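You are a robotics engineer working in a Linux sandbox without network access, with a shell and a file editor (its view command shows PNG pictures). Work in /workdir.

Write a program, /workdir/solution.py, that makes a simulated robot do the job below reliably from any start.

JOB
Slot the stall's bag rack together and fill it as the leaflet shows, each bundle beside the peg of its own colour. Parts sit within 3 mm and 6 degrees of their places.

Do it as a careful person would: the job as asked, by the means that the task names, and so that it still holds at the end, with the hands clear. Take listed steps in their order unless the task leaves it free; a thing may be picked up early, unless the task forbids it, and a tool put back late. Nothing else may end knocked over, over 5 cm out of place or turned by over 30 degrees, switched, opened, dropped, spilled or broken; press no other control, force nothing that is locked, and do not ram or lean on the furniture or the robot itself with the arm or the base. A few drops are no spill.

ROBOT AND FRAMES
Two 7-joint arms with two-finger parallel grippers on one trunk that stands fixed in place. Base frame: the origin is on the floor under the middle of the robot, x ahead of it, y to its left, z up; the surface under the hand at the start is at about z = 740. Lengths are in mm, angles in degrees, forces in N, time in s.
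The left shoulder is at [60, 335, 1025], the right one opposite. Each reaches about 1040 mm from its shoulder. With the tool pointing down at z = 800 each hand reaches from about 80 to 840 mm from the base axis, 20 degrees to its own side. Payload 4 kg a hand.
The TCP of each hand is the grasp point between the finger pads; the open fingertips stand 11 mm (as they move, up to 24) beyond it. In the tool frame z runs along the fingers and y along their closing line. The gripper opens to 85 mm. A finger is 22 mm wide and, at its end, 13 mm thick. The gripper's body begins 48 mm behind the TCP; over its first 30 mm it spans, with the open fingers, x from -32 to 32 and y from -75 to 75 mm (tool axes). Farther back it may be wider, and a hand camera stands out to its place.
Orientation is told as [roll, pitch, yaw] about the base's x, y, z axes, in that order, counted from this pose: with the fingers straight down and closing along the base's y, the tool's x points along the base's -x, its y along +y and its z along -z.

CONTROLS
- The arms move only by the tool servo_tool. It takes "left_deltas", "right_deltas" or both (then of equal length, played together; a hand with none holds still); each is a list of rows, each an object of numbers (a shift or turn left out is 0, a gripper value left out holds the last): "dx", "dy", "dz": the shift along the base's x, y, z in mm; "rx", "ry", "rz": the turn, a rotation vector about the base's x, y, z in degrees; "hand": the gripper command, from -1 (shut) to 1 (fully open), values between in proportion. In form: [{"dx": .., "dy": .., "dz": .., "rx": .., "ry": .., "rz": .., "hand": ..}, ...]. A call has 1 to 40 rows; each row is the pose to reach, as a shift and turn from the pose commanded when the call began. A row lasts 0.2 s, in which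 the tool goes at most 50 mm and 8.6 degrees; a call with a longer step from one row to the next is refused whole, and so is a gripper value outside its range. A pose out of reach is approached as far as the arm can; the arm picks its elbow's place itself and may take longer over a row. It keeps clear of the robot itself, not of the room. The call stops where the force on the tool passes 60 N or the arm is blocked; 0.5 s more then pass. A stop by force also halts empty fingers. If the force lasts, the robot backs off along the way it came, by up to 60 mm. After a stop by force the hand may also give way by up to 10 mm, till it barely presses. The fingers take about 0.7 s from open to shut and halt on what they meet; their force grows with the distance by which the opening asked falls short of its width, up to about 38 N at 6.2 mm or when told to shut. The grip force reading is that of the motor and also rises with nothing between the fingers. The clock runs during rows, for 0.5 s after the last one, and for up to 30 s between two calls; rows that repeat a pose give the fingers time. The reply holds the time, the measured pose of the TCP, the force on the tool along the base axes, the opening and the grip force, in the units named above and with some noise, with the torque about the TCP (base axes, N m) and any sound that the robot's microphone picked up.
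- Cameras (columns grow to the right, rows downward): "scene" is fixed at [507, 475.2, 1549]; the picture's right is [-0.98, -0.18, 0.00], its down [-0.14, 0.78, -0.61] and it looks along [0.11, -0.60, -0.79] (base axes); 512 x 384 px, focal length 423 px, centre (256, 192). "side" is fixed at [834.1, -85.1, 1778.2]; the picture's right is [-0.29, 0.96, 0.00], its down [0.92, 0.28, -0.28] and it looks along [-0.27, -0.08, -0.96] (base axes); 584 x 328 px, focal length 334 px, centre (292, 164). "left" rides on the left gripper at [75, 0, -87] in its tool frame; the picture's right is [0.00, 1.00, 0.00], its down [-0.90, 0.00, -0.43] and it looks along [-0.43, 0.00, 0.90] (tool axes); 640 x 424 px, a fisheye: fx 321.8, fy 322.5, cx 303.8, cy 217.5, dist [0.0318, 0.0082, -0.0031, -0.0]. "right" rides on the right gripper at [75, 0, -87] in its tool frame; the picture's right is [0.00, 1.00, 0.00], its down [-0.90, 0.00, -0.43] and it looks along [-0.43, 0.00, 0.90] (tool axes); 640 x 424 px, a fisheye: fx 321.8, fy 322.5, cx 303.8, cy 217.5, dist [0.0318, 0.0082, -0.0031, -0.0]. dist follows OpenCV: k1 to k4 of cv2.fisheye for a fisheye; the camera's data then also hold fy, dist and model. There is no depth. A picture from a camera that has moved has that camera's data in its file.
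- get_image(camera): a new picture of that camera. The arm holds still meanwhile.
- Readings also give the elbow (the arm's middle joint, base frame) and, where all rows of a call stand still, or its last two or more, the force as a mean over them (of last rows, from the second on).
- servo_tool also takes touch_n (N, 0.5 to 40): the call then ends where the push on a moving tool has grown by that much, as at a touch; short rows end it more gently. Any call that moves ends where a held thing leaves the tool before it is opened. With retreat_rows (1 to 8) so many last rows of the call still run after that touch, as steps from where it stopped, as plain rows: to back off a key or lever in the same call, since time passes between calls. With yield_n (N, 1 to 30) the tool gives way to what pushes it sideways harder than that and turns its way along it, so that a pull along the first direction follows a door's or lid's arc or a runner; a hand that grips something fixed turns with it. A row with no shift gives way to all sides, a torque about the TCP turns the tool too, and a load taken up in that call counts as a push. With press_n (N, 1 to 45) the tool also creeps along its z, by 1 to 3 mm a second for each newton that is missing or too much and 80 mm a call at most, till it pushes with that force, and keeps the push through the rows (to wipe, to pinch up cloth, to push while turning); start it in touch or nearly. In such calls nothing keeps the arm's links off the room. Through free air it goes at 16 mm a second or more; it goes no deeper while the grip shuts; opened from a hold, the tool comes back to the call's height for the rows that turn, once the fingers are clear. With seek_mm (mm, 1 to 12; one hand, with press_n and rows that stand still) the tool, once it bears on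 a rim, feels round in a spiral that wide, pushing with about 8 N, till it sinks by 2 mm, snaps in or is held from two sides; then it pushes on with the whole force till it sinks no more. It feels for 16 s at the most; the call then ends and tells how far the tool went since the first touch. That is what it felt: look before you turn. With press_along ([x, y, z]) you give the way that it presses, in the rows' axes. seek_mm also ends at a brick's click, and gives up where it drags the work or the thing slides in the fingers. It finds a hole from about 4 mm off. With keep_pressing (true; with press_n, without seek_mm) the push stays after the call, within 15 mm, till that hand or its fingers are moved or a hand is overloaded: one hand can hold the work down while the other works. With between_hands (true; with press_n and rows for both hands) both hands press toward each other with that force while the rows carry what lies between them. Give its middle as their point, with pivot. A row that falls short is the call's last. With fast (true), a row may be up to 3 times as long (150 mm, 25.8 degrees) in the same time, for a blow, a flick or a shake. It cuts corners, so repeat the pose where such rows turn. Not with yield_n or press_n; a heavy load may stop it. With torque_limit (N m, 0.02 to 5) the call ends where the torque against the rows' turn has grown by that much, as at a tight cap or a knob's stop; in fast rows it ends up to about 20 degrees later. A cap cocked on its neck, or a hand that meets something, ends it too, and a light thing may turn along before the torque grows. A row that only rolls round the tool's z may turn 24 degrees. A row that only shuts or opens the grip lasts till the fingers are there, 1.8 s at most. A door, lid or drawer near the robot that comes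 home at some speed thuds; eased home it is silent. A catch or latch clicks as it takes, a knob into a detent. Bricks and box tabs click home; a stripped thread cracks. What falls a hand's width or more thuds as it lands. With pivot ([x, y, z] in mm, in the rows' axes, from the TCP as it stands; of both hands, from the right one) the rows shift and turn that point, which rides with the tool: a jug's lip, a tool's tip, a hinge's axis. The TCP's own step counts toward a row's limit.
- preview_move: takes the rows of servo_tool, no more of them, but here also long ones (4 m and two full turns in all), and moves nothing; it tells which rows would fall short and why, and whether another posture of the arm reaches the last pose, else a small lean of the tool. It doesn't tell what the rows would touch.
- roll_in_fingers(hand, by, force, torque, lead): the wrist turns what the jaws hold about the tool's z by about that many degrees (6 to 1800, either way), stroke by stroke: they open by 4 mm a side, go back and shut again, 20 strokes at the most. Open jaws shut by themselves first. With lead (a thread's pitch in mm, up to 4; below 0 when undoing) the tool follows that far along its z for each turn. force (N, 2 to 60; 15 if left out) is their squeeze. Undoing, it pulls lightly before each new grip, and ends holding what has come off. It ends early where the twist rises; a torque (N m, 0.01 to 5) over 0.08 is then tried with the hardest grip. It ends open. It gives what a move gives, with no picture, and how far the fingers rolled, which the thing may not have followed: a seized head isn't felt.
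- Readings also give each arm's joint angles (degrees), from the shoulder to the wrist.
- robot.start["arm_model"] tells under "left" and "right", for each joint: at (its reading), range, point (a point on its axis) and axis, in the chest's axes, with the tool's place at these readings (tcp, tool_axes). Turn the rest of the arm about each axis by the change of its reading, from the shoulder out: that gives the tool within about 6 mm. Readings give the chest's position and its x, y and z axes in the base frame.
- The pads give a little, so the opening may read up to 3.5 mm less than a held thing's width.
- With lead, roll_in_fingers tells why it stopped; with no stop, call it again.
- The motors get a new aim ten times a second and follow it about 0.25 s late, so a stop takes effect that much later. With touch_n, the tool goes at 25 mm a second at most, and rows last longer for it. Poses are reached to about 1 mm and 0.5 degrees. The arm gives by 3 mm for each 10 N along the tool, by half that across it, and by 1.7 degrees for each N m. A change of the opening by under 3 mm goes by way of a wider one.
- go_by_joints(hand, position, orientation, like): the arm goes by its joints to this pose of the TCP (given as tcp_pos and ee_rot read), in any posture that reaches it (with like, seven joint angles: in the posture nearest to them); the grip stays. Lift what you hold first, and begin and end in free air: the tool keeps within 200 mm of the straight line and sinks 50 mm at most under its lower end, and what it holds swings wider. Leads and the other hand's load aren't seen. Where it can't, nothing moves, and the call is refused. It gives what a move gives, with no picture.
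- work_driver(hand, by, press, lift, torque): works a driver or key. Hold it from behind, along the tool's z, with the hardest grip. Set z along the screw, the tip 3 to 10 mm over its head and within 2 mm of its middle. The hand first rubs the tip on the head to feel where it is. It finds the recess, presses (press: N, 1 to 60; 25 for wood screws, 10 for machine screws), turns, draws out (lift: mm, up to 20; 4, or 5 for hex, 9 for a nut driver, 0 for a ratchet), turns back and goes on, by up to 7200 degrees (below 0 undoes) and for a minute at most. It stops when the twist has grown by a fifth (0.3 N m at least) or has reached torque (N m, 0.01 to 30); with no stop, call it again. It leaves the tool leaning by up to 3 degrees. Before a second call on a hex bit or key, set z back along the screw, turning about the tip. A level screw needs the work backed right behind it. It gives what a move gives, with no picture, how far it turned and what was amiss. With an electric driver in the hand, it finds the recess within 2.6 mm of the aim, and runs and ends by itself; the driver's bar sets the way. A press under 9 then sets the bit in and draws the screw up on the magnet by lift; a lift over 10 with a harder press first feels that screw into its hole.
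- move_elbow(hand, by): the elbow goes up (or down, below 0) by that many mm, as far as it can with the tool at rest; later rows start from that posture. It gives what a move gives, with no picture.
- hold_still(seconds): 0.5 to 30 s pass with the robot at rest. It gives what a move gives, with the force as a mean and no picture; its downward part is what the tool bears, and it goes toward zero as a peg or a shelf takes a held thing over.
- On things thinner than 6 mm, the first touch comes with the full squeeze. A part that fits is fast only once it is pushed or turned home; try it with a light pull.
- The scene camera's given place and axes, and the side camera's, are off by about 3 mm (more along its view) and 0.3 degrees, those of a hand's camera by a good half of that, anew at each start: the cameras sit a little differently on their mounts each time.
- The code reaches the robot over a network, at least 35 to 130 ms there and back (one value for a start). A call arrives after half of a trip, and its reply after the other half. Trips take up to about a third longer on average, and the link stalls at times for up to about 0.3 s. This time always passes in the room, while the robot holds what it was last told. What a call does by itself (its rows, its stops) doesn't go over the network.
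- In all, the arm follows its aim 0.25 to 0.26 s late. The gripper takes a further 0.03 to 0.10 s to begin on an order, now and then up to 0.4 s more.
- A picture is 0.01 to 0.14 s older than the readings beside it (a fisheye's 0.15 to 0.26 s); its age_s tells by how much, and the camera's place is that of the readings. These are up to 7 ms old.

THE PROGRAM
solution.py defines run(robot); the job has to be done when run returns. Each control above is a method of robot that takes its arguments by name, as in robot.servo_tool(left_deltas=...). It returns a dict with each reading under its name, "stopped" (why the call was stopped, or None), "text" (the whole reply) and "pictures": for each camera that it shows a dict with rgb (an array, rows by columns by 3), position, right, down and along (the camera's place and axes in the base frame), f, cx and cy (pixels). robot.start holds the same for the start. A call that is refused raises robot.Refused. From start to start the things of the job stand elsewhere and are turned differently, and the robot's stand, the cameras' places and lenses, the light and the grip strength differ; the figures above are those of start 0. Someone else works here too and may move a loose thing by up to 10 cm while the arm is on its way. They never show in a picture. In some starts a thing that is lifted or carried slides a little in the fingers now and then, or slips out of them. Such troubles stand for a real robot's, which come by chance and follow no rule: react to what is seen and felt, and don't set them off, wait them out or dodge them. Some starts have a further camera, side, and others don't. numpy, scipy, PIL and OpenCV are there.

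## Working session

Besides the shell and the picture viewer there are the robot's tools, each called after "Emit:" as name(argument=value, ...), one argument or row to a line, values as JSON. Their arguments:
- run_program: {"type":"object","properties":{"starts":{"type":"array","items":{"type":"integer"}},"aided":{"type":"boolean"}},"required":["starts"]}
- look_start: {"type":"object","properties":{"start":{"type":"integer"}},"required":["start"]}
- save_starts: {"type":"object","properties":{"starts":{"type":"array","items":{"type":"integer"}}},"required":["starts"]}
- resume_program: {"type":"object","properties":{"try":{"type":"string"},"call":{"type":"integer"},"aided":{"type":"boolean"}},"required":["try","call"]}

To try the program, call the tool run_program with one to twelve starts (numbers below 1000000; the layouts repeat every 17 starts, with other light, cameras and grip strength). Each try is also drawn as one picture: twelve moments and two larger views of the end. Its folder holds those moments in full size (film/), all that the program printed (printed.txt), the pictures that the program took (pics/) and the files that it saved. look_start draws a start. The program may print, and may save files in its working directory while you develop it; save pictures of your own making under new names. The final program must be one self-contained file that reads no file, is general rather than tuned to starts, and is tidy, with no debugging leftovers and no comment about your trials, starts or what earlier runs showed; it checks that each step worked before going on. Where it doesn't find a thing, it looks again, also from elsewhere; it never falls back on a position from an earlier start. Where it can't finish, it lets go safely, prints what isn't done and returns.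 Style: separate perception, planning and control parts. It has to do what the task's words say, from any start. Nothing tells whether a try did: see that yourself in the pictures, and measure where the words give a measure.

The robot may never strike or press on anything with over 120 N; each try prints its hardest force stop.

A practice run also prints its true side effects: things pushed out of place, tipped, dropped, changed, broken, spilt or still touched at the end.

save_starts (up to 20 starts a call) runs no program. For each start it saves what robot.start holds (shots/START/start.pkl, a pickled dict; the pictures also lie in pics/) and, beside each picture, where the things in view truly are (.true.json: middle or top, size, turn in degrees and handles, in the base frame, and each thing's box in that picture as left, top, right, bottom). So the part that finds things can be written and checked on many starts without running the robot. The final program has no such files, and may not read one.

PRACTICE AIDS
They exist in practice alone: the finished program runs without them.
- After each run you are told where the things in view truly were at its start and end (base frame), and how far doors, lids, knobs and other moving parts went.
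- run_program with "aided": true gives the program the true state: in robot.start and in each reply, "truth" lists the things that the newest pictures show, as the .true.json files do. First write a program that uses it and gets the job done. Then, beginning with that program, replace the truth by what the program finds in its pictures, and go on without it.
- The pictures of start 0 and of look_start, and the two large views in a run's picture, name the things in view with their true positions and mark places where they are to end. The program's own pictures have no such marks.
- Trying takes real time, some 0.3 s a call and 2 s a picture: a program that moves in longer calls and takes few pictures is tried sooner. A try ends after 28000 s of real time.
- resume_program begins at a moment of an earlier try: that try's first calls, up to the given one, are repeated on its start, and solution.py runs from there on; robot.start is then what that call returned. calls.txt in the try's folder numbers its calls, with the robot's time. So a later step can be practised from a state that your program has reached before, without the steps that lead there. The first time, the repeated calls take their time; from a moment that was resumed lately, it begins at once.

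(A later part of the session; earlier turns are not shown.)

Emit:
run_program(
  starts=[204,206,208,209,211,212,214],
  aided=false,
)

```text
start 204: the program ran to its end; ended at 1184 s after 574 calls; force stops 0; side effects: none; picture: runs/030_start204/film.png
truly, at the start (base frame, mm): rack base middle [581.0, -138.0, 751.0], turned -90.0 degrees; cross wall middle [460.0, 125.0, 778.0], turned -90.0 degrees; cross wall middle [500.0, 125.0, 778.0], turned -90.0 degrees; cross wall middle [540.0, 125.0, 778.0], turned -90.0 degrees; cross wall middle [580.0, 125.0, 778.0], turned -90.0 degrees; cross wall middle [620.0, 125.0, 778.0], turned -90.0 degrees; slotted side middle [660.0, 125.0, 780.0], turned -90.0 degrees; slotted side middle [700.0, 125.0, 780.0], turned -90.0 degrees; stall sign middle [742.0, 125.0, 781.0], turned -90.0 degrees; sign post middle [671.0, -320.0, 816.0], turned -90.0 degrees; sign post middle [723.0, -320.0, 816.0], turned -90.0 degrees; orange bag bundle middle [604.0, -501.0, 791.0], turned -93.0 degrees; orange marker peg middle [515.0, -320.0, 763.0], turned -90.0 degrees; purple bag bundle middle [460.0, -493.0, 791.0], turned -70.0 degrees; purple marker peg middle [619.0, -320.0, 763.0], turned -90.0 degrees; green bag bundle middle [764.0, -421.0, 791.0], turned -26.0 degrees
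truly, at the end (base frame, mm): rack base middle [579.0, -141.0, 751.0], turned -91.0 degrees; cross wall middle [471.0, -125.0, 794.0], turned -91.0 degrees; cross wall middle [518.0, -125.0, 794.0], turned 89.0 degrees; cross wall middle [566.0, -125.0, 794.0], turned -91.0 degrees; cross wall middle [662.0, -126.0, 794.0], turned 89.0 degrees; cross wall middle [614.0, -126.0, 794.0], turned -91.0 degrees; slotted side middle [565.0, -214.0, 782.0], turned -1.0 degrees; slotted side middle [568.0, -37.0, 782.0], turned 179.0 degrees; stall sign middle [698.0, -128.0, 885.0], turned -91.0 degrees; sign post middle [697.0, -188.0, 818.0], turned -91.0 degrees; sign post middle [699.0, -68.0, 818.0], turned -91.0 degrees; orange bag bundle middle [496.0, -125.0, 813.0], turned 90.0 degrees; orange marker peg middle [492.0, -248.0, 765.0], turned 60.0 degrees; purple bag bundle middle [543.0, -124.0, 813.0], turned 90.0 degrees; purple marker peg middle [540.0, -248.0, 765.0], turned -46.0 degrees; green bag bundle middle [589.0, -127.0, 813.0], turned 89.0 degrees
Setback: the green peg slipped out
Setback: the red bundle does not sit right
Done: the rack is built and filled.

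start 206: the program ran to its end; ended at 1043 s after 515 calls; force stops 0; side effects: none; picture: runs/030_start206/film.png
truly, at the start (base frame, mm): rack base middle [477.0, -128.0, 751.0], turned -90.0 degrees; cross wall middle [360.0, 125.0, 778.0], turned -90.0 degrees; cross wall middle [400.0, 125.0, 778.0], turned -90.0 degrees; cross wall middle [440.0, 125.0, 778.0], turned -90.0 degrees; cross wall middle [480.0, 125.0, 778.0], turned -90.0 degrees; cross wall middle [520.0, 125.0, 778.0], turned -90.0 degrees; slotted side middle [560.0, 125.0, 780.0], turned -90.0 degrees; slotted side middle [600.0, 125.0, 780.0], turned -90.0 degrees; stall sign middle [642.0, 125.0, 781.0], turned -90.0 degrees; sign post middle [571.0, -320.0, 816.0], turned -90.0 degrees; sign post middle [623.0, -320.0, 816.0], turned -90.0 degrees; orange bag bundle middle [550.0, -462.0, 791.0], turned -90.0 degrees; orange marker peg middle [443.0, -427.0, 757.0], turned -77.0 degrees; purple bag bundle middle [377.0, -504.0, 791.0], turned 86.0 degrees; purple marker peg middle [519.0, -320.0, 763.0], turned -90.0 degrees; green bag bundle middle [665.0, -452.0, 791.0], turned 126.0 degrees
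truly, at the end (base frame, mm): rack base middle [476.0, -128.0, 751.0], turned -90.0 degrees; cross wall middle [367.0, -114.0, 794.0], turned 91.0 degrees; cross wall middle [463.0, -113.0, 794.0], turned 90.0 degrees; cross wall middle [415.0, -114.0, 794.0], turned -90.0 degrees; cross wall middle [559.0, -113.0, 794.0], turned 90.0 degrees; cross wall middle [511.0, -113.0, 794.0], turned -90.0 degrees; slotted side middle [463.0, -202.0, 782.0], turned 0.0 degrees; slotted side middle [462.0, -25.0, 782.0], turned -180.0 degrees; stall sign middle [595.0, -113.0, 885.0], turned -90.0 degrees; sign post middle [594.0, -53.0, 818.0], turned -90.0 degrees; sign post middle [595.0, -173.0, 818.0], turned 90.0 degrees; orange bag bundle middle [391.0, -113.0, 813.0], turned 91.0 degrees; orange marker peg middle [392.0, -236.0, 765.0], turned 12.0 degrees; purple bag bundle middle [438.0, -113.0, 813.0], turned -90.0 degrees; purple marker peg middle [439.0, -236.0, 765.0], turned 45.0 degrees; green bag bundle middle [488.0, -112.0, 813.0], turned -90.0 degrees
Done: the rack is built and filled.

start 208: the program ran to its end; ended at 1588 s after 745 calls; force stops 0; side effects: none; picture: runs/030_start208/film.png
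truly, at the start (base frame, mm): rack base middle [589.0, 13.0, 751.0], turned -90.0 degrees; cross wall middle [460.0, 275.0, 778.0], turned -90.0 degrees; cross wall middle [500.0, 275.0, 778.0], turned -90.0 degrees; cross wall middle [540.0, 275.0, 778.0], turned -90.0 degrees; cross wall middle [580.0, 275.0, 778.0], turned -90.0 degrees; cross wall middle [620.0, 275.0, 778.0], turned -90.0 degrees; slotted side middle [660.0, 275.0, 780.0], turned -90.0 degrees; slotted side middle [700.0, 275.0, 780.0], turned -90.0 degrees; stall sign middle [742.0, 275.0, 781.0], turned -90.0 degrees; sign post middle [671.0, -170.0, 816.0], turned -90.0 degrees; sign post middle [723.0, -170.0, 816.0], turned -90.0 degrees; orange bag bundle middle [641.0, -307.0, 791.0], turned -119.0 degrees; orange marker peg middle [515.0, -170.0, 763.0], turned -90.0 degrees; purple bag bundle middle [445.0, -311.0, 791.0], turned -92.0 degrees; purple marker peg middle [623.0, -269.0, 749.0], turned -5.0 degrees; green bag bundle middle [871.0, -288.0, 791.0], turned -96.0 degrees
truly, at the end (base frame, mm): rack base middle [589.0, 13.0, 751.0], turned -90.0 degrees; cross wall middle [528.0, 28.0, 794.0], turned 90.0 degrees; cross wall middle [481.0, 29.0, 794.0], turned -90.0 degrees; cross wall middle [576.0, 28.0, 794.0], turned -90.0 degrees; cross wall middle [672.0, 28.0, 794.0], turned 90.0 degrees; cross wall middle [624.0, 28.0, 794.0], turned 90.0 degrees; slotted side middle [576.0, -60.0, 782.0], turned 180.0 degrees; slotted side middle [576.0, 117.0, 782.0], turned 180.0 degrees; stall sign middle [708.0, 27.0, 885.0], turned -90.0 degrees; sign post middle [708.0, 88.0, 818.0], turned -90.0 degrees; sign post middle [708.0, -32.0, 818.0], turned -90.0 degrees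; orange bag bundle middle [505.0, 29.0, 813.0], turned -90.0 degrees; orange marker peg middle [505.0, -94.0, 765.0], turned 150.0 degrees; purple bag bundle middle [553.0, 28.0, 813.0], turned 90.0 degrees; purple marker peg middle [552.0, -94.0, 765.0], turned 96.0 degrees; green bag bundle middle [602.0, 28.0, 813.0], turned 90.0 degrees
Setback: the green peg had to be laid down
Setback: the fingers met something on their way to the green bundle
Setback: the green bundle does not sit right
Done: the rack is built and filled.

start 209: the program ran to its end; ended at 1095 s after 541 calls; force stops 0; side effects: none; picture: runs/030_start209/film.png
truly, at the start (base frame, mm): rack base middle [425.0, 19.0, 751.0], turned -90.0 degrees; cross wall middle [310.0, 275.0, 778.0], turned -90.0 degrees; cross wall middle [350.0, 275.0, 778.0], turned -90.0 degrees; cross wall middle [390.0, 275.0, 778.0], turned -90.0 degrees; cross wall middle [430.0, 275.0, 778.0], turned -90.0 degrees; cross wall middle [470.0, 275.0, 778.0], turned -90.0 degrees; slotted side middle [510.0, 275.0, 780.0], turned -90.0 degrees; slotted side middle [550.0, 275.0, 780.0], turned -90.0 degrees; stall sign middle [592.0, 275.0, 781.0], turned -90.0 degrees; sign post middle [521.0, -170.0, 816.0], turned -90.0 degrees; sign post middle [573.0, -170.0, 816.0], turned -90.0 degrees; orange bag bundle middle [477.0, -344.0, 791.0], turned -72.0 degrees; orange marker peg middle [380.0, -139.0, 757.0], turned 114.0 degrees; purple bag bundle middle [300.0, -316.0, 791.0], turned -79.0 degrees; purple marker peg middle [469.0, -170.0, 763.0], turned -90.0 degrees; green bag bundle middle [644.0, -294.0, 791.0], turned -40.0 degrees
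truly, at the end (base frame, mm): rack base middle [425.0, 19.0, 751.0], turned -90.0 degrees; cross wall middle [316.0, 35.0, 794.0], turned -90.0 degrees; cross wall middle [364.0, 34.0, 794.0], turned -90.0 degrees; cross wall middle [412.0, 34.0, 794.0], turned -90.0 degrees; cross wall middle [460.0, 33.0, 794.0], turned 90.0 degrees; cross wall middle [508.0, 33.0, 794.0], turned 90.0 degrees; slotted side middle [411.0, -55.0, 782.0], turned 179.0 degrees; slotted side middle [413.0, 122.0, 782.0], turned 179.0 degrees; stall sign middle [543.0, 33.0, 885.0], turned 90.0 degrees; sign post middle [544.0, 94.0, 818.0], turned -91.0 degrees; sign post middle [543.0, -27.0, 818.0], turned 90.0 degrees; orange bag bundle middle [341.0, 35.0, 813.0], turned 90.0 degrees; orange marker peg middle [339.0, -88.0, 765.0], turned -66.0 degrees; purple bag bundle middle [388.0, 34.0, 813.0], turned 90.0 degrees; purple marker peg middle [387.0, -88.0, 765.0], turned 45.0 degrees; green bag bundle middle [436.0, 35.0, 813.0], turned 89.0 degrees
Setback: the green bundle slipped out
Done: the rack is built and filled.

start 211: the program ran to its end; ended at 1310 s after 627 calls; force stops 0; side effects: none; picture: runs/030_start211/film.png
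truly, at the start (base frame, mm): rack base middle [528.0, -44.0, 751.0], turned -94.0 degrees; cross wall middle [360.0, 225.0, 778.0], turned -90.0 degrees; cross wall middle [400.0, 225.0, 778.0], turned -90.0 degrees; cross wall middle [440.0, 225.0, 778.0], turned -90.0 degrees; cross wall middle [480.0, 225.0, 778.0], turned -90.0 degrees; cross wall middle [520.0, 225.0, 778.0], turned -90.0 degrees; slotted side middle [560.0, 225.0, 780.0], turned -90.0 degrees; slotted side middle [600.0, 225.0, 780.0], turned -90.0 degrees; stall sign middle [642.0, 225.0, 781.0], turned -90.0 degrees; sign post middle [571.0, -220.0, 816.0], turned -90.0 degrees; sign post middle [623.0, -220.0, 816.0], turned -90.0 degrees; orange bag bundle middle [545.0, -396.0, 791.0], turned -77.0 degrees; orange marker peg middle [415.0, -220.0, 763.0], turned -90.0 degrees; purple bag bundle middle [397.0, -395.0, 791.0], turned -90.0 degrees; purple marker peg middle [504.0, -267.0, 749.0], turned -169.0 degrees; green bag bundle middle [677.0, -345.0, 791.0], turned 78.0 degrees
truly, at the end (base frame, mm): rack base middle [528.0, -44.0, 751.0], turned -94.0 degrees; cross wall middle [420.0, -21.0, 794.0], turned 86.0 degrees; cross wall middle [468.0, -24.0, 794.0], turned 86.0 degrees; cross wall middle [516.0, -28.0, 794.0], turned -94.0 degrees; cross wall middle [611.0, -35.0, 794.0], turned 86.0 degrees; cross wall middle [564.0, -32.0, 794.0], turned 86.0 degrees; slotted side middle [509.0, -116.0, 782.0], turned -4.0 degrees; slotted side middle [523.0, 60.0, 782.0], turned 176.0 degrees; stall sign middle [648.0, -38.0, 885.0], turned -94.0 degrees; sign post middle [644.0, -98.0, 818.0], turned -94.0 degrees; sign post middle [653.0, 22.0, 818.0], turned -94.0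 degrees; orange bag bundle middle [446.0, -22.0, 813.0], turned 86.0 degrees; orange marker peg middle [436.0, -144.0, 765.0], turned 176.0 degrees; purple bag bundle middle [492.0, -26.0, 813.0], turned 86.0 degrees; purple marker peg middle [483.0, -148.0, 765.0], turned -171.0 degrees; green bag bundle middle [540.0, -30.0, 813.0], turned -95.0 degrees
Setback: the red bundle does not sit right
Done: the rack is built and filled.

start 212: the program ran to its end; ended at 1367 s after 644 calls; force stops 0; side effects: none; picture: runs/030_start212/film.png
truly, at the start (base frame, mm): rack base middle [481.0, -88.0, 751.0], turned -90.0 degrees; cross wall middle [360.0, 175.0, 778.0], turned -90.0 degrees; cross wall middle [400.0, 175.0, 778.0], turned -90.0 degrees; cross wall middle [440.0, 175.0, 778.0], turned -90.0 degrees; cross wall middle [480.0, 175.0, 778.0], turned -90.0 degrees; cross wall middle [520.0, 175.0, 778.0], turned -90.0 degrees; slotted side middle [560.0, 175.0, 780.0], turned -90.0 degrees; slotted side middle [600.0, 175.0, 780.0], turned -90.0 degrees; stall sign middle [642.0, 175.0, 781.0], turned -90.0 degrees; sign post middle [571.0, -270.0, 816.0], turned -90.0 degrees; sign post middle [623.0, -270.0, 816.0], turned -90.0 degrees; orange bag bundle middle [532.0, -402.0, 791.0], turned -90.0 degrees; orange marker peg middle [409.0, -238.0, 757.0], turned -102.0 degrees; purple bag bundle middle [360.0, -451.0, 791.0], turned 92.0 degrees; purple marker peg middle [519.0, -270.0, 763.0], turned -90.0 degrees; green bag bundle middle [615.0, -403.0, 791.0], turned -64.0 degrees
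truly, at the end (base frame, mm): rack base middle [481.0, -88.0, 751.0], turned -90.0 degrees; cross wall middle [372.0, -72.0, 794.0], turned -90.0 degrees; cross wall middle [420.0, -72.0, 794.0], turned 90.0 degrees; cross wall middle [468.0, -72.0, 794.0], turned -90.0 degrees; cross wall middle [564.0, -72.0, 794.0], turned -90.0 degrees; cross wall middle [516.0, -72.0, 794.0], turned -90.0 degrees; slotted side middle [468.0, 16.0, 782.0], turned -180.0 degrees; slotted side middle [468.0, -161.0, 782.0], turned -180.0 degrees; stall sign middle [599.0, -73.0, 885.0], turned -90.0 degrees; sign post middle [600.0, -13.0, 818.0], turned -90.0 degrees; sign post middle [600.0, -133.0, 818.0], turned -90.0 degrees; orange bag bundle middle [395.0, -71.0, 813.0], turned 90.0 degrees; orange marker peg middle [396.0, -196.0, 765.0], turned 79.0 degrees; purple bag bundle middle [445.0, -72.0, 813.0], turned -90.0 degrees; purple marker peg middle [444.0, -194.0, 765.0], turned 45.0 degrees; green bag bundle middle [493.0, -73.0, 813.0], turned -90.0 degrees
Setback: the side slipped out
Setback: the side slipped out
Setback: the green bundle slipped out
Done: the rack is built and filled.

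start 214: the program ran to its end; ended at 2305 s after 984 calls; force stops 0; side effects: none; picture: runs/030_start214/film.png
truly, at the start (base frame, mm): rack base middle [537.0, 14.0, 751.0], turned -91.0 degrees; cross wall middle [410.0, 275.0, 778.0], turned -90.0 degrees; cross wall middle [450.0, 275.0, 778.0], turned -90.0 degrees; cross wall middle [490.0, 275.0, 778.0], turned -90.0 degrees; cross wall middle [530.0, 275.0, 778.0], turned -90.0 degrees; cross wall middle [570.0, 275.0, 778.0], turned -90.0 degrees; slotted side middle [610.0, 275.0, 780.0], turned -90.0 degrees; slotted side middle [650.0, 275.0, 780.0], turned -90.0 degrees; stall sign middle [692.0, 275.0, 781.0], turned -90.0 degrees; sign post middle [621.0, -170.0, 816.0], turned -90.0 degrees; sign post middle [673.0, -170.0, 816.0], turned -90.0 degrees; orange bag bundle middle [571.0, -347.0, 791.0], turned -76.0 degrees; orange marker peg middle [465.0, -170.0, 763.0], turned -90.0 degrees; purple bag bundle middle [422.0, -334.0, 791.0], turned 104.0 degrees; purple marker peg middle [550.0, -130.0, 749.0], turned -177.0 degrees; green bag bundle middle [700.0, -333.0, 791.0], turned -58.0 degrees
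truly, at the end (base frame, mm): rack base middle [536.0, 14.0, 751.0], turned -91.0 degrees; cross wall middle [475.0, 30.0, 794.0], turned 89.0 degrees; cross wall middle [428.0, 31.0, 794.0], turned 89.0 degrees; cross wall middle [620.0, 27.0, 794.0], turned -91.0 degrees; cross wall middle [524.0, 29.0, 794.0], turned -91.0 degrees; cross wall middle [571.0, 28.0, 794.0], turned 89.0 degrees; slotted side middle [525.0, 118.0, 782.0], turned -1.0 degrees; slotted side middle [523.0, -59.0, 782.0], turned -1.0 degrees; stall sign middle [655.0, 27.0, 885.0], turned 89.0 degrees; sign post middle [656.0, 88.0, 818.0], turned -91.0 degrees; sign post middle [654.0, -32.0, 818.0], turned -91.0 degrees; orange bag bundle middle [577.0, -516.0, 757.0], turned 8.0 degrees; orange marker peg middle [450.0, -92.0, 765.0], turned 180.0 degrees; purple bag bundle middle [519.0, -375.0, 757.0], turned -174.0 degrees; purple marker peg middle [498.0, -92.0, 765.0], turned 171.0 degrees; green bag bundle middle [548.0, 28.0, 813.0], turned -90.0 degrees
Setback: the red peg seems to have turned
Setback: the fingers met something on their way to the red peg
Setback: the purple bundle slipped out
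Setback: the green bundle slipped out
Setback: the green bundle slipped out
Setback: no way was found to bring the red bundle into the rack
Setback: no way was found to bring the red bundle into the rack
Setback: no way was found to bring the red bundle into the rack
Setback: no way was found to bring the red bundle into the rack
Setback: no way was found to bring the red bundle into the rack
Setback: no way was found to bring the red bundle into the rack
Setback: no way was found to bring the red bundle into the rack
Setback: no way was found to bring the red bundle into the rack
Not done; not in the rack: red bundle, purple bundle, orange bundle.
```

View /workdir/runs/030_start214/film.png

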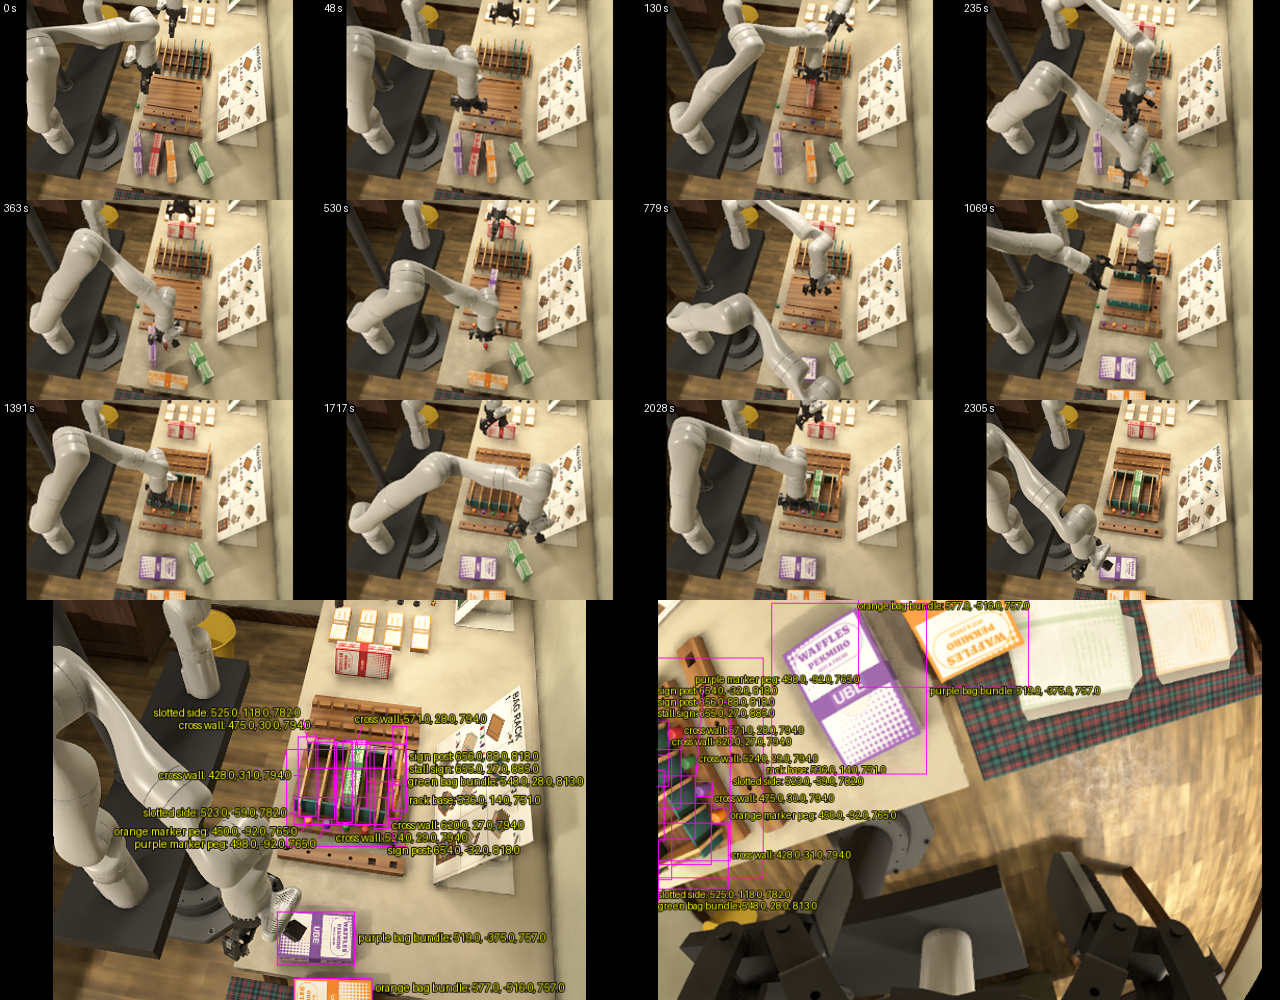

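```bash
cd /workdir; ls runs/030_start214 runs/030_start214/film; ls runs/030_start214/pics | wc -l; ls runs/030_start214/pics | tail -5; sed -n '500,620p' src/55_plan.py | head -5; grep -n -A48 "def next_move" src/55_plan.py; grep -n -A32 "def to_stop" src/55_plan.py
```

```text
runs/030_start214:
calls.txt
film
film.png
pics
printed.txt
solution.py

runs/030_start214/film:
00_0s.png
01_48s.png
02_130s.png
03_235s.png
04_363s.png
05_530s.png
06_779s.png
07_1069s.png
08_1391s.png
09_1717s.png
10_2028s.png
11_2305s.png
772
994_left.png
996_left.json
996_left.png
998_left.json
998_left.png
        costs = abs(tilts) / 12 + clearance_cost(gripper_boxes(0).gaps(meant @ poses, scene.obstacles([part]), 10.0))
        move = cheapest(Move(part, arm, pose, 0.0, cost + 0.08 * max(45 - margin, 0), target=seat, slide=slide)
                        for arm in self.arms for pose, cost, margin in zip(poses, costs, arm.margin(meant @ poses))
                        if margin > 1)
        return move and [move]
691:    def next_move(self):
692-        """What to do next, by the leaflet's order; None if there is no way on.
693-
694-        Fallen things are first taken up and stray ones taken off the rack, and lying pegs are stood in the bar while
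695-        the bare base still leaves room to turn them.
696-        """
697-        scene = self.scene
698-        loose = [part for part in scene.parts if part.place and not part.seat and self.tries(part) < self.MOST_TRIES]
699-        todo = [part for part in loose if part in scene.due()]
700-        on_rack = [part for part in loose if scene.on_rack(part)]
701-        strays = [part for part in loose if part.place.awry or (part in on_rack and part not in todo)]
702-        lying = [part for part in loose if part.shape is PEG and scene.pose(part.place)[2, 2] < 0.9
703-                 and self.tries(part) < 3 and not any(other.seat for other in scene.parts)]
704-        ready = [part for part in todo if part not in strays]
705-        for plan, parts in [(self.to_stop, strays), (self.to_stop, lying), (self.centre, ready),
706-                            (self.to_seat, [part for part in ready if part in on_rack]), (self.shove, on_rack),
707-                            *((self.to_seat, [part]) for part in ready if part.shape is BUNDLE),
708-                            (self.to_seat, ready), (self.shove, todo), (self.shove, strays)]:
709-            if chain := min(map(plan, parts), key=cost_of, default=None):
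710-                return chain[0]
711-        return None
712-
713-    def lookouts(self, hands, eyes, spot):
714-        """Poses that see a spot from one of some eye points, best first, for hands given with their arms and poses."""
715-        obstacles = self.scene.obstacles() + Boxes.spanning((0, 1500, -1500, 1500, TABLE, TABLE + 150))
716-        target, found = np.r_[spot[:2], TABLE + 50], []
717-        for (hand, arm, present), eye in itertools.product(hands, eyes):
718-            poses = poses_seeing(eye, target)
719-            poses = poses[arm.margin(poses) > 15]
720-            poses = poses[gripper_boxes(85).gaps(poses, obstacles, 40.0) > 30]
721-            if len(poses):
722-                effort = (length(place_of(poses - present)) / 1500 + length((poses - present)[:, :3, 0]) / 8
723-                          + np.maximum(60 - arm.margin(poses), 0) / 200 - arm.sign * spot[1] / 500
724-                          + length(eye - eyes.mean(0)) / 300)
725-                found.append((effort.min(), hand, poses[effort.argmin()]))
726-        return [(hand, pose) for _, hand, pose in sorted(found, key=lambda entry: entry[0])]
727-
728-    def watchposts(self, arm, present, part, pose, tool, working):
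729-        """Poses from which an idle hand's camera adds most to the working hand's own view of a part, best first."""
730-        blockers = self.scene.boxes([part]) + working
731-        target = place_of(pose) - 0.3 * part.shape.size[2] * Z
732-        freedoms = sliding_freedoms(inv(tool) @ pose)
733-        own = insight(part.shape, pose, place_of(tool @ CAMERA_MOUNT), blockers, freedoms)
734-        own += 0.05 * np.eye(freedoms.sum())
735-        obstacles = self.scene.obstacles() + Boxes.spanning((0, 1500, -1500, 1500, TABLE, TABLE + 110))
736-        swept = sum((working.at(shift(z=z)) for z in (-110, -55, 15)), Boxes())
737-        body, found = gripper_boxes(85), []
738-        choices = [poses_seeing(eye, target) for eye in eyes_round(target, 320, (30, 45, 58))]
739-        for poses in [present[None][in_view(present[None], target)], *choices]:
688:    def to_stop(self, part):
689-        return self.chain(part, self.stops_for(part))
690-
691-    def next_move(self):
692-        """What to do next, by the leaflet's order; None if there is no way on.
693-
694-        Fallen things are first taken up and stray ones taken off the rack, and lying pegs are stood in the bar while
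695-        the bare base still leaves room to turn them.
696-        """
697-        scene = self.scene
698-        loose = [part for part in scene.parts if part.place and not part.seat and self.tries(part) < self.MOST_TRIES]
699-        todo = [part for part in loose if part in scene.due()]
700-        on_rack = [part for part in loose if scene.on_rack(part)]
701-        strays = [part for part in loose if part.place.awry or (part in on_rack and part not in todo)]
702-        lying = [part for part in loose if part.shape is PEG and scene.pose(part.place)[2, 2] < 0.9
703-                 and self.tries(part) < 3 and not any(other.seat for other in scene.parts)]
704-        ready = [part for part in todo if part not in strays]
705-        for plan, parts in [(self.to_stop, strays), (self.to_stop, lying), (self.centre, ready),
706-                            (self.to_seat, [part for part in ready if part in on_rack]), (self.shove, on_rack),
707-                            *((self.to_seat, [part]) for part in ready if part.shape is BUNDLE),
708-                            (self.to_seat, ready), (self.shove, todo), (self.shove, strays)]:
709-            if chain := min(map(plan, parts), key=cost_of, default=None):
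710-                return chain[0]
711-        return None
712-
713-    def lookouts(self, hands, eyes, spot):
714-        """Poses that see a spot from one of some eye points, best first, for hands given with their arms and poses."""
715-        obstacles = self.scene.obstacles() + Boxes.spanning((0, 1500, -1500, 1500, TABLE, TABLE + 150))
716-        target, found = np.r_[spot[:2], TABLE + 50], []
717-        for (hand, arm, present), eye in itertools.product(hands, eyes):
718-            poses = poses_seeing(eye, target)
719-            poses = poses[arm.margin(poses) > 15]
720-            poses = poses[gripper_boxes(85).gaps(poses, obstacles, 40.0) > 30]
```

```bash
cd /workdir; R=runs/030_start214; head -3 $R/calls.txt | cut -c1-200; tail -75 $R/calls.txt | cut -c1-110 | awk 'NR%3==0'; cat $R/pics/998_left.json | head -40 | tr -d '\n ' ; echo; sed -n 1,135p src/45_observe.py
```

```text
1 10.8 s servo_tool
2 10.9 s get_image
3 13.2 s servo_tool
912 2100.2 s servo_tool
915 2102.7 s get_image
918 2110.5 s servo_tool
921 2117.7 s servo_tool
924 2120.8 s get_image
927 2125.1 s servo_tool
930 2129.1 s get_image
933 2135.4 s servo_tool
936 2168.8 s servo_tool
939 2171.2 s get_image
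942 2179.1 s servo_tool
945 2186.2 s servo_tool
948 2189.2 s get_image
951 2193.5 s servo_tool
954 2197.5 s get_image
957 2203.7 s servo_tool
960 2234.9 s servo_tool
963 2237.4 s get_image
966 2245.2 s servo_tool
969 2252.4 s servo_tool
972 2255.4 s get_image
975 2259.7 s servo_tool
978 2263.7 s get_image
981 2270.0 s servo_tool
984 2304.6 s servo_tool
{"position":[683.4,269.2,1076.9],"right":[-0.0014,-1.0,-0.0015],"down":[-0.9028,0.0006,0.4302],"along":[-0.4302,0.0019,-0.9028],"f":321.8,"cx":303.8,"cy":217.5,"fy":322.5,"dist":[0.0318,0.0082,-0.0031,-0.0],"model":"fisheye","age_s":0.225}


class Observer:
    """Keeps the scene in step with what the pictures show."""

    def __init__(self, scene):
        self.scene = scene

    def refit(self, name, shots, spans=(6.0,), support=0.3):
        """Fit a fixture near its known pose; tells whether it is there."""
        scene = self.scene
        model, blockers = scene.model(name), scene.boxes([name, *scene.fast(name)])
        if match := best_of([settle(model, scene.frames[name], shots, blockers, span) for span in spans], support, 40):
            scene.frames[name] = match.pose
        return match is not None

    def find_rack(self, shots):
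        """Look for the base, and for the leaflet behind it; tells whether the base's place is known."""
        frames = self.scene.frames
        in_place = 'rack' in frames and self.refit('rack', shots, (6.0, 16.0), 0.6)
        if not in_place and (match := find_base(shots, WORKSPACE)):
            frames['rack'] = match.pose
        if 'rack' in frames and 'leaflet' not in frames and (match := find_leaflet(shots, frames['rack'])):
            frames['leaflet'] = match.pose
        return 'rack' in frames

    def tie(self, shots):
        """The shots with their cameras moved a little, so that they agree with all that is known of the table."""
        tied = []
        for shot in shots:
            model = assembly([(shape, inv(shot.pose) @ pose) for shape, pose in self.scene.things()])
            guess = sweep(model, shot.pose, [shot], (0, 0, 0, 0.6, 0.6, 0), (1, 1, 1, 0.2, 0.2, 1))
            match = fit(model, guess, [shot], np.array([1, 1, 1, 0.2, 0.2, 0.2]), reaches=(3, 2, 1.5), prior=shot.pose)
            tied.append(shot.moved(shot.pose @ inv(match.pose)) if match.holds(0.4, 60) else shot)
        return tied

    def recheck(self, shots):
        """See which of the loose things are still in their places."""
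        scene = self.scene
        for name in ('bar', 'stand'):
            if name in scene.frames and not self.refit(name, shots, (6.0, 16.0)):
                scene.forget(name)
        loose = [part for part in scene.parts if part.place and (not part.seat or part.shape in (POST, SIGN))]
        for part in [part for part in loose if not self.confirm(part, shots)]:
            scene.lose(part)

    def find_missing(self, shots):
        """Look for what has no place, standing as it would: the plates left of the rack, the bar to its right."""
        scene = self.scene
        x, y, _ = place_of(scene.middle())
        for part in scene.missing(BUNDLE):
            match = find_upright_bundle(part.colour, shots, WORKSPACE, scene.boxes())
            if match and (part.last is None or match.holds(0.6)):
                part.place = scene.place_at(part, match.pose)
        left, right = (x - 280, x + 300, y + 100, y + 460), (x - 280, x + 400, y - 560, y - 100)
        if 'bar' not in scene.frames and (match := find_bar(shots, right, scene.boxes())):
            scene.frames['bar'] = match.pose
        if 'bar' in scene.frames:
            self.find_posts(shots)
        self.find_plates(shots, left)
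        for part in scene.missing(PEG):
            if (match := self.locate_fallen(part, shots)) and match.holds(0.65, 40):
                self.note(part, match.pose, shots)

    def map_table(self, shots):
        """Map the bare table; its near edge is measured only if a bundle has to be brought there."""
        scene = self.scene
        points, room = table_map(shots, scene.boxes())
        if any(map(scene.lies_flat, scene.parts)) and (edge := find_table_edge((points, room), shots, scene.boxes())):
            scene.frames['top'] = edge.pose
        if 'top' in scene.frames:
            room = np.minimum(room, apply(inv(scene.frames['top']), points)[:, 0])
        scene.table = points, room

    def locate_fallen(self, part, shots, least=15):
        """The best match for a part in any pose; None if less than the least evidence speaks for one."""
        scene = self.scene
        if part.shape is PEG:
            return find_peg(part.colour, shots, WORKSPACE, scene.boxes(), scene.lookalikes(part), part.last is not None)
        underside = BASE, shift(z=-BASE_HEIGHT) @ scene.frames['rack']
        known, near = assembly([*scene.things([part]), underside]), None if part.last is None else place_of(part.last)
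        return find_in_any_pose(part.shape, part.colour, shots, known, near, least)

    def find_fallen(self, part, shots, closer):
        """Look for a part in any pose, given closer shots of a likely spot."""
        match = self.locate_fallen(part, shots + closer, 60)
        if match and match.holds(0.58 if part.shape is PEG else 0.66, 40):
            self.note(part, match.pose, shots + closer)

    def note(self, part, pose, shots):
        """Give a part that has been found its place; it may even have dropped into its seat."""
        scene = self.scene
        part.place = scene.place_at(part, pose)
        for seat in scene.open_seats(part) if part in scene.due() else ():
            if distance(scene.pose(seat), pose) < 6 and (pose[2, 2] > 0.99 or part.shape is PEG):
                self.check_place(part, seat, shots, 0.6)

    def find_posts(self, shots):
        scene = self.scene
        for place in scene.vacant([Place('bar', post_in_bar(np.eye(4), x), SOCKET_DEPTH) for x in BAR_POSTS]):
            for part in scene.missing(POST)[:1]:
                if settle(POST, scene.pose(place), shots, scene.boxes(), 4.0).holds(0.4 if part.last is None else 0.65):
                    part.place = place
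                    self.refit('bar', shots)

    def find_plates(self, shots, area):
        scene, found = self.scene, []
        for shape in (SIDE, SIGN, WALL):
            stored = [scene.pose(part.place) for part in scene.plates() if part.place and not part.seat]
            yaws = yaw_of(stored[0]) + np.arange(-4.0, 5.0) if stored else np.arange(0, 180, 2.0)
            if parts := [part for part in scene.missing(shape) if part.last is None]:
                blockers = scene.boxes(['stand'])
                for part, match in zip(parts, find_stored_plates(shape, parts[0].colour, len(parts), shots, area,
                                                                 blockers, yaws)):
                    part.place = Place('table', match.pose)
                    found.append(part)
        if found and 'stand' not in scene.frames:
            first = scene.pose(found[0].place)
            x, y, _ = apply(inv(first), [place_of(scene.pose(part.place)) for part in found]).T
            middle = apply(first, (np.median(x), (y.min() + y.max()) / 2, 0))
            scene.frames['stand'] = level(*middle[:2], TABLE, yaw_of(first))
            self.refit('stand', shots, (6.0, 24.0))
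        for part in found:
            part.place = scene.place_at(part, scene.pose(part.place))

    def match_part(self, part, pose, shots, slack, span=5.0):
        """Fit a part that rests near a pose; span widens the search along its loose freedoms first."""
        blockers = self.scene.boxes([part])
        if part.shape is PEG:
            return match_peg(part.colour, pose, shots, slack, blockers, self.scene.lookalikes(part))
        spans = np.where(slack >= 2, span * np.array([1, 1, 1, 0.6, 0.6, 0.6]), 0.0)
        guess = sweep(part.shape, pose, shots, spans, np.maximum(spans / 6, 0.5), blockers)
        return best_of([fit(part.shape, guess, shots, slack, blockers, (3, 2, 1.5))], 0.4)

    def confirm(self, part, shots):
```

```bash
cd /workdir; sed -n 135,260p src/45_observe.py; sed -n 520,690p src/55_plan.py; grep -n "WORKSPACE *=" src/*.py
```

```text
    def confirm(self, part, shots):
        """Refine the place of a part that should be at rest where it was last seen; tells whether it may be there."""
        scene = self.scene
        pose, guesses, span = scene.pose(part.place), [np.eye(4)], 5.0
        if part.place.awry:
            slack, span = np.array([2, 2, 2, 1, 1, 1]), 3.0
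        elif part.shape is PEG:
            slack = np.array([4, 4, 0.5, 0, 0, 0]) if abs(pose[2, 2]) > 0.95 else np.array([0.7, 4, 4, 15, 1, 0])
        elif part.shape is POST:
            slack = np.array([3, 3, 0.5, 0.5, 0.5, 1.5])
        elif part.shape is BUNDLE:
            slack = np.array([4, 3, 0.5, 0.3, 0.3, 2])
        else:
            slack, foot = np.array([4, 3, 0.5, 1.5, 0.3, 2]), shift(z=8 - part.shape.size[2] / 2)
            guesses += [foot @ turn(X, lean) @ inv(foot) for lean in (-10, -5, 5, 10) if len(shots) > 1]
        matches = [self.match_part(part, pose @ guess, shots, slack, span) for guess in guesses]
        match = best_of([match for match in matches if match], 0.55 if part.place.awry and len(shots) > 1 else 0.4)
        if part.shape is BUNDLE and not part.place.awry:               # its stripes make edges wherever it is slid to
            band = band_share(part.colour, match.pose if match else pose, shots, scene.boxes([part]))
            print('   band', band)  # DBG
            if band is not None and (band < 0.7 or match is None):
                return band > 0.9
        print('   confirm', part, match and (round(match.support, 2), match.count, untwist(inv(pose) @ match.pose).round(1)))  # DBG
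        if match and not part.seat:
            part.place = scene.place_at(part, match.pose)
        return match is not None or not (part.place.awry and len(shots) > 1 or self.in_sight(part, pose, shots))

    def in_sight(self, part, pose, shots):
        blockers = self.scene.boxes([part])
        if part.shape is PEG:
            view = PegView(part.colour, place_of(pose), shots, blockers.grown(1.0), self.scene.lookalikes(part))
            return view.silhouette(pose, False, 1.0).sum() > 40
        return any(len(edges_in_sight(part.shape, pose, shot, blockers))
                   > 0.35 * len(part.shape.edges(apply(inv(pose), shot.eye))) for shot in shots)

    def check_place(self, part, place, shots, support=0.4):
        """Measure a part at a place; it counts as seated only if it sits as it should. Tells whether it is there."""
        scene = self.scene
        meant = scene.pose(place)
        slack = (4, 4, 0.5, 0.2, 0.2, 1.9) if part.shape is BUNDLE else (3, 1.9, 1.9, 1.9, 1.9, 1.9)
        match = self.match_part(part, meant, shots, np.array(slack))
        if match is None or match.support < support:
            return False
        if part.last is not None and part.shape in (SIDE, POST, SIGN):
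            trust = -3 if part.shape is POST else 5
            match.pose = match.pose @ way_round(part.shape, match.pose, shots, scene.boxes([part]), trust)
        error = untwist(inv(meant) @ match.pose)
        print('   verify', part, round(match.support, 2), match.count, error.round(1))  # DBG
        off_centre = (part.shape is BUNDLE and place.depth and part.nudges < 3
                      and abs(error[0]) > 1.2 and length(error[:2]) > 2.2)
        if off_centre or length(error[:3]) > {BUNDLE: 7.0, PEG: 4.5}.get(part.shape, 3.5) or length(error[3:]) > 5:
            part.place, part.seat = scene.place_at(part, match.pose), None
            print('OFF', part, error.round(1))  # DBG
        else:
            part.place = place
            part.seat = place if any(distance(scene.pose(seat), meant) < 1 for seat in seats_for(part)) else None
        return True

    def register(self, name, shots, held):
        """Tie shots to a fixture: the first one gives its pose, and the others' cameras are moved to agree.

        Returns the shots that can be used, or nothing if the first one shows that the fixture is not in its place.
        """
        scene = self.scene
        model, frame, blockers = scene.model(name), scene.frames[name], scene.boxes([name, *scene.fast(name)]) + held
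        matches = []
        for shot in shots:
            guess = sweep(model, frame, [shot], (4, 4, 0, 0, 0, 0.6), (0.8, 0.8, 1, 1, 1, 0.3), blockers)
            matches.append(fit(model, guess, [shot], np.array([3, 3, 1, 0.25, 0.25, 0.5]), blockers, (3, 2, 1.5)))
        print('   register', [(round(m.support, 2), m.count, untwist(inv(frame) @ m.pose)[[0, 1, 2, 5]].round(1)) for m in matches])  # DBG
        if matches[0].count < 25:
            return shots
        if not matches[0].holds(0.35):
            return []
        seen = matches[0].pose
        scene.frames[name] = level(*place_of(seen), yaw_of(seen))
        return [shot.moved(seen @ inv(match.pose)) for shot, match in zip(shots, matches) if match.holds(0.35, 25)]

    def examine(self, part, tool, grip, shots):
        """The pose in the tool frame of a part that may have swung between the pads, whichever way round it is held.

        Unless the pictures tell otherwise, the pads have squared it up. Only one that fell can be the wrong way round.
        """
        shape, blockers, fallen = part.shape, self.scene.boxes([part]), part.last is not None
        if shape is not PEG:
            pads, across = shift(z=PAD_DEPTH), abs(grip[1, :3]).argmax()
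            skew = swing(grip[:3, across] * np.sign(grip[1, across]), Y)
            starts = [pads @ turn(skew) @ inv(pads) @ grip] + [grip] * bool(length(skew) > 3)
            spans, grip, found = np.where(sliding_freedoms(grip), (12, 12, 12, 44, 44, 44), 0), starts[0], []
            for start in starts:
                pivot = place_of(inv(start) @ pads)
                guess = sweep(shape, tool @ start, shots, spans, (3, 3, 3, 2, 2, 2), blockers, pivot)
                found += list(zip(ways_round(shape, guess, shots, blockers), shape.flips))[:None if fallen else 1]
            match, flip = max(found, key=lambda pair: pair[0].support)
            print('   examine', part, 0, (round(match.support, 2), match.count, untwist(inv(tool @ grip @ flip) @ match.pose).round(1)))  # DBG
            if match.holds(0.45, 30):
                pose = match.pose @ inv(flip)
                grip = inv(tool) @ pose @ way_round(shape, pose, shots, blockers, 1.5 if fallen else np.inf)
        return grip

    def in_hand(self, part, tool, grip, shots, lead=0.1):
        """The held part's pose in the tool frame, or None if it can't be made out.

        Between the pads it can only slide and pivot; it is taken to have done so only if that fit has a lead.
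        """
        def slid_near(offsets, freedoms):
            guesses = [sweep(shape, pose @ shift(*offset), shots, freedoms * 8, np.ones(6), blockers, pads)
                       for offset in offsets]
            slack = np.where(freedoms, 3.0, 0.25)
            return max((fit(shape, guess, shots, slack, blockers, (3, 2, 1.5)) for guess in guesses),
                       key=lambda match: match.support * (match.count > 0.6 * firm.count))

        shape, pose, blockers = part.shape, tool @ grip, self.scene.boxes([part])
        free, pads = sliding_freedoms(grip), apply(inv(grip), PAD_DEPTH * Z)
        firm = fit(shape, pose, shots, np.where(free, (0.8, 0.8, 0.8, 0.3, 0.3, 0.3), 0.25), blockers, (3, 2, 1.5))
        slid = slid_near(np.outer((0,) if shape is PEG else (0, 14, 28), free[:3] * -pose[2, :3]), free)
        if shape is PEG and angle(slid.pose[:3, 2], pose[:3, 2]) < 6.5:        # too little to tell on so short a thing
            slid = slid_near([0 * X], free & (np.arange(6) < 3))
        elif shape not in (PEG, POST) and slid.support < 0.65:
            offsets = np.arange(15, 80 if shape is BUNDLE else 35, 15)
            far = slid_near(np.outer([*-offsets, *offsets], X * free[0]), free)
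            slid = far if far.support > slid.support + 0.15 and far.count > 0.8 * firm.count else slid
        gain = slid.support - firm.support
        match = best_of([slid if gain > lead and gain * firm.count > 80 * lead else firm], 0.4)
        print('   in hand', part, firm.count, *[(round(m.support, 2), untwist(inv(pose) @ m.pose)[free].round(1)) for m in (firm, slid)], 'SLID' if match is slid else '')  # DBG
        return match and inv(tool) @ match.pose
        elif regrip or not usual(grasp):
            ways = [to_stop, by_hand, to_seat] if regrip or part.shape is BUNDLE else [by_hand, to_stop, to_seat]
        elif part.shape is BUNDLE:
            ways = [to_seat, to_stop, by_hand]
        else:
            ways = [to_seat, (self.hand_over, seats), to_stop, by_hand]
        moves = (way(part, arm, held, places) for way, choices in ways for places in choices)
        return next(filter(None, moves), None)

    def set_down(self, part, arm, held, places):
        """The best move of a held part to one of some places, but for those where that has failed twice."""
        failed = [move.target for move in self.failures[part, arm] if move.target and not move.pick]
        found = [(*self.options(part, place, arm, False, grasps=held), place) for place in places
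                 if sum(distance(place.local, target.local) < 1 for target in failed) < 2]
        return cheapest(Move(part, arm, held.poses[0], held.width, costs[0], None, place, puts[0])
                        for costs, puts, place in found)

    def leaves_room(self, part, tool, width):
        """Whether the hand that holds a part stays clear of all else at a pose."""
        return gripper_boxes(width).gaps(tool[None], self.scene.obstacles([part]))[0] > -0.5

    def other(self, arm):
        return self.arms[arm is self.arms[0]]

    def takings(self, part, giver, held, grasps, extra):
        """The other arm's best ways to take a held part over in mid-air, as moves and the numbers of their grasps."""
        taker, opening = self.other(giver), grasps.openings[-1]
        giving = (gripper_boxes(held.width) + gripper_boxes(held.width + held.play, APPROACH)).at(held.poses[0])
        costs = np.tile(extra + grasps.costs + self.wear(part, taker, grasps.poses), len(grasps.symmetries))
        tools, live = (grasps.symmetries[:, None] @ grasps.poses).reshape(-1, 4, 4), np.isfinite(costs)
        gaps = np.minimum(gripper_boxes(opening, MEETING_APPROACH).gaps(tools[live], giving, 30.0),
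                          gripper_boxes(opening).gaps(tools[live] @ shift(z=-MEETING_APPROACH), giving, 80.0) - 40)
        costs[live] += clearance_cost((gaps - 5) / 2.5) + 3 * abs(tools[live, :3, 1] @ held.poses[0, :3, 1])
        for index in np.argsort(costs)[:8]:
            pose = self.meeting(giver, held.poses[0], taker, tools[index]) if np.isfinite(costs[index]) else None
            if pose is not None:
                turned, g = divmod(index, len(grasps.poses))
                yield Move(part, taker, grasps.poses[g], grasps.width, costs[index] + 22,
                           Option(pose @ grasps.symmetries[turned], opening, 0.0), offer=pose @ held.poses[0]), g

    @lru_cache(64)
    def puts(self, part, place, arm):
        return self.options(part, place, arm, False)

    def hand_over(self, part, giver, held, places):
        """The other arm's move that takes a held part over and brings it to one of some places."""
        found = [self.puts(part, place, self.other(giver)) for place in places]
        put_costs = np.array([costs for costs, _ in found])
        for move, g in self.takings(part, giver, held, GRASPS[part.shape], put_costs.min(0)) if places else ():
            best = put_costs[:, g].argmin()
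            move.target, move.put = places[best], found[best][1][g]
            return move
        return None

    def lend(self, peg, giver, held, places):
        """The other arm's move that holds a peg by its stem, for the giver to take it anew to one of some places."""
        for move, _ in self.takings(peg, giver, held, STEM_GRASPS, 0):
            back = self.hand_over(peg, move.arm, STEM_GRASPS.only(move.grasp, move.width), places)
            move.cost += back.cost if back else np.inf
            return cheapest([move])
        return None

    def meeting(self, giver, giving, taker, taking):
        """A pose for a part in mid-air at which both arms reach their grasps on it; None if there is none."""
        across = apply(giving, -giver.hand * Z) - apply(taking, -taker.hand * Z)
        poses = MEETINGS @ turn(swing(giver.sign * across, Y)) @ shift(*-place_of(giving + taking) / 2)
        merits = np.min([arm.margin(poses @ grasp @ shift(z=-back)) for arm, grasp in ((giver, giving), (taker, taking))
                         for back in (0, MEETING_APPROACH)], 0)
        merits = np.where(merits > 12, np.minimum(merits, 70), -np.inf)
        merits -= 40 * np.maximum((poses @ giving)[:, 2, 2], (poses @ taking)[:, 2, 2])
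        body = gripper_boxes(85, APPROACH).at(giving) + gripper_boxes(85, MEETING_APPROACH).at(taking)
        best = np.argsort(-merits)[:200]
        best = best[np.isfinite(merits[best]) & (body.gaps(poses[best], self.scene.obstacles(), 60.0) > 45)]
        return poses[best[0]] if len(best) and length(across) > 230 else None

    def free_places(self, part, yaws):
        """For each arm and yaw, the two nearest places where a part can stand on the table and is in nothing's way."""
        scene = self.scene
        points, room = scene.table
        here = place_of(scene.pose(part.place) if part.place else scene.frames['rack'])
        busy = [PEG.boxes.at(scene.pose(peg.place)) for peg in scene.all(PEG) if peg.place]
        busy += [scene.FIXTURES[name].boxes.at(scene.frames[name])
                 for name in ('rack', 'stand') if name in scene.frames]
        obstacles = scene.boxes([part]) + sum(busy, Boxes()).grown(65)
        spots = points[(room > 30) & (points[:, :2] % 10 == 0).all(1)]
        spots = spots[np.argsort(length(spots - here))]
        found = []
        for yaw, arm in itertools.product(yaws, self.arms):
            poses = np.tile(level(0, 0, part.shape.size[2] / 2, yaw), (len(spots), 1, 1))
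            poses[:, :3, 3] += spots
            above = np.tile(turn(Z, 180) @ DOWN, (len(spots), 1, 1))
            above[:, :3, 3] = spots + 140 * Z
            poses = poses[arm.margin(above) > 0]
            poses = poses[scene.room_at(apply(poses, part.shape.boxes.corners())).min(1) > 12]
            poses = poses[part.shape.boxes.gaps(poses, obstacles, 80.0) > (50 if part.shape is POST else 28)]
            for _ in range(2):
                found += [Place('table', pose) for pose in poses[:1]]
                poses = poses[(length(place_of(poses)[:, None] - place_of(poses[:1])) > 70).all(1)]
        return found

    def last_resort(self, arm, part, grip, width):
        """A tool pose that lays a held part on the roomiest bit of table within reach; a peg is laid on its side."""
        def strain(poses):
            return np.maximum(20 - np.minimum(arm.margin(poses), arm.margin(shift(z=100) @ poses)), 0)

        def over(spots, axes):
            poses = np.tile(axes, (len(spots), 1, 1))
            poses[:, :3, 3] = spots - [*apply(axes, place_of(grip))[:2], apply(axes, body.corners())[:, 2].min()]
            return poses

        (points, room), stances = self.scene.table, [turn(Z, 180) @ DOWN]
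        things, body = self.scene.boxes(), part.shape.boxes.at(grip) + gripper_boxes(width)
        room = np.minimum(room, things.distances(points).min(1))
        merits = np.minimum(room, 170) - 10 * strain(over(points, stances[0]))
        best = np.argsort(-merits)[:900:3]
        if part.shape is PEG and abs(grip[2, 2]) > 0.7:
            stances = [turn(Z, yaw) @ DOWN @ turn(Y, lean) for yaw in range(90, 271, 30) for lean in (50, -50)]
        poses = np.concatenate([over(points[best], axes) for axes in stances])
        merits = np.tile(merits[best], len(stances)) - 10 * strain(poses) + 5 * body.gaps(poses, things, 25.0)
        return poses[merits.argmax()]

    def stops_for(self, part):
        """Where a part can be set down to be gripped anew, as lists in the order in which it would pass them."""
        scene = self.scene
        if part.shape is PEG:
            return [scene.vacant([Place('bar', shift(x, 0, PEG.HALF), SOCKET_DEPTH) for x in BAR_HOLES])]
        if part.shape is BUNDLE:
            bare = not any(other.seat or scene.on_rack(other) for other in scene.parts)
            on_base = [Place('rack', level(0, y, BUNDLE.size[2] / 2)) for y in (-50, 0)]
            return [on_base if bare else [], self.free_places(part, (0, 90))]
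        if part.shape is POST:
            sockets = [Place('bar', post_in_bar(np.eye(4), x), SOCKET_DEPTH) for x in BAR_POSTS]
            return [scene.vacant(sockets, part) or self.free_places(part, (0,))]
        height, depth = STAND_FLOOR + part.shape.size[2] / 2, STAND.size[2] - STAND_FLOOR
        slots = STAND_SLOTS if part.shape is SIGN else STAND_SLOTS[1:-1]      # one of the end slots is narrower
        return [scene.vacant([Place('stand', shift(0, y, height), depth) for y in slots], part)]

    def chain(self, part, stops):
        """The moves that bring a part to one of the last stops, led by any that clear bundles or posts away."""
        def near(shape, places):
            spots = np.reshape([place_of(self.scene.pose(place)) for place in places], (-1, 3))
            return [other for other in self.scene.all(shape) if other is not part and other.place and not other.seat
                    and shape.boxes.at(self.scene.pose(other.place)).distances(spots).min(initial=np.inf) < 110]

        best = self.moves(part, stops)
        if cost_of(best) < 32 * len(best or ()):
            return best
        loose = near(BUNDLE, [part.place]) + near(POST, [part.place, *stops[-1][:1]])
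        aside = {other: self.moves(other, self.stops_for(other)) for other in loose}
        for count in (1, 2, 3):
            for blockers in itertools.combinations([other for other in loose if aside[other]], count):
                clearing = [move for other in blockers for move in aside[other]]
                if cost_of(clearing) + 12 < cost_of(best) and (rest := self.moves(part, stops, blockers)):
                    best = min(best, clearing + rest, key=cost_of)
        return best

    def seats(self, part):
        """A part's open seats that nothing lies on; the farthest is filled first, so as not to hide the others."""
        scene = self.scene
        strays = scene.boxes([part, *scene.FIXTURES, *(other for other in scene.parts if other.seat)])
        seats = [seat for seat in scene.open_seats(part)
                 if part.shape.boxes.gaps(shift(z=seat.depth / 2)[None] @ scene.pose(seat), strays)[0] > -2]
        return sorted(seats, key=lambda seat: -round(scene.pose(seat)[0, 3] / 30))

    def to_seat(self, part):
        seats = self.seats(part)
        return self.chain(part, [*self.stops_for(part), seats[:1]]) if seats else None

    def to_stop(self, part):
        return self.chain(part, self.stops_for(part))

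src/20_shapes.py:113:WORKSPACE = (180, 980, -700, 560)
```

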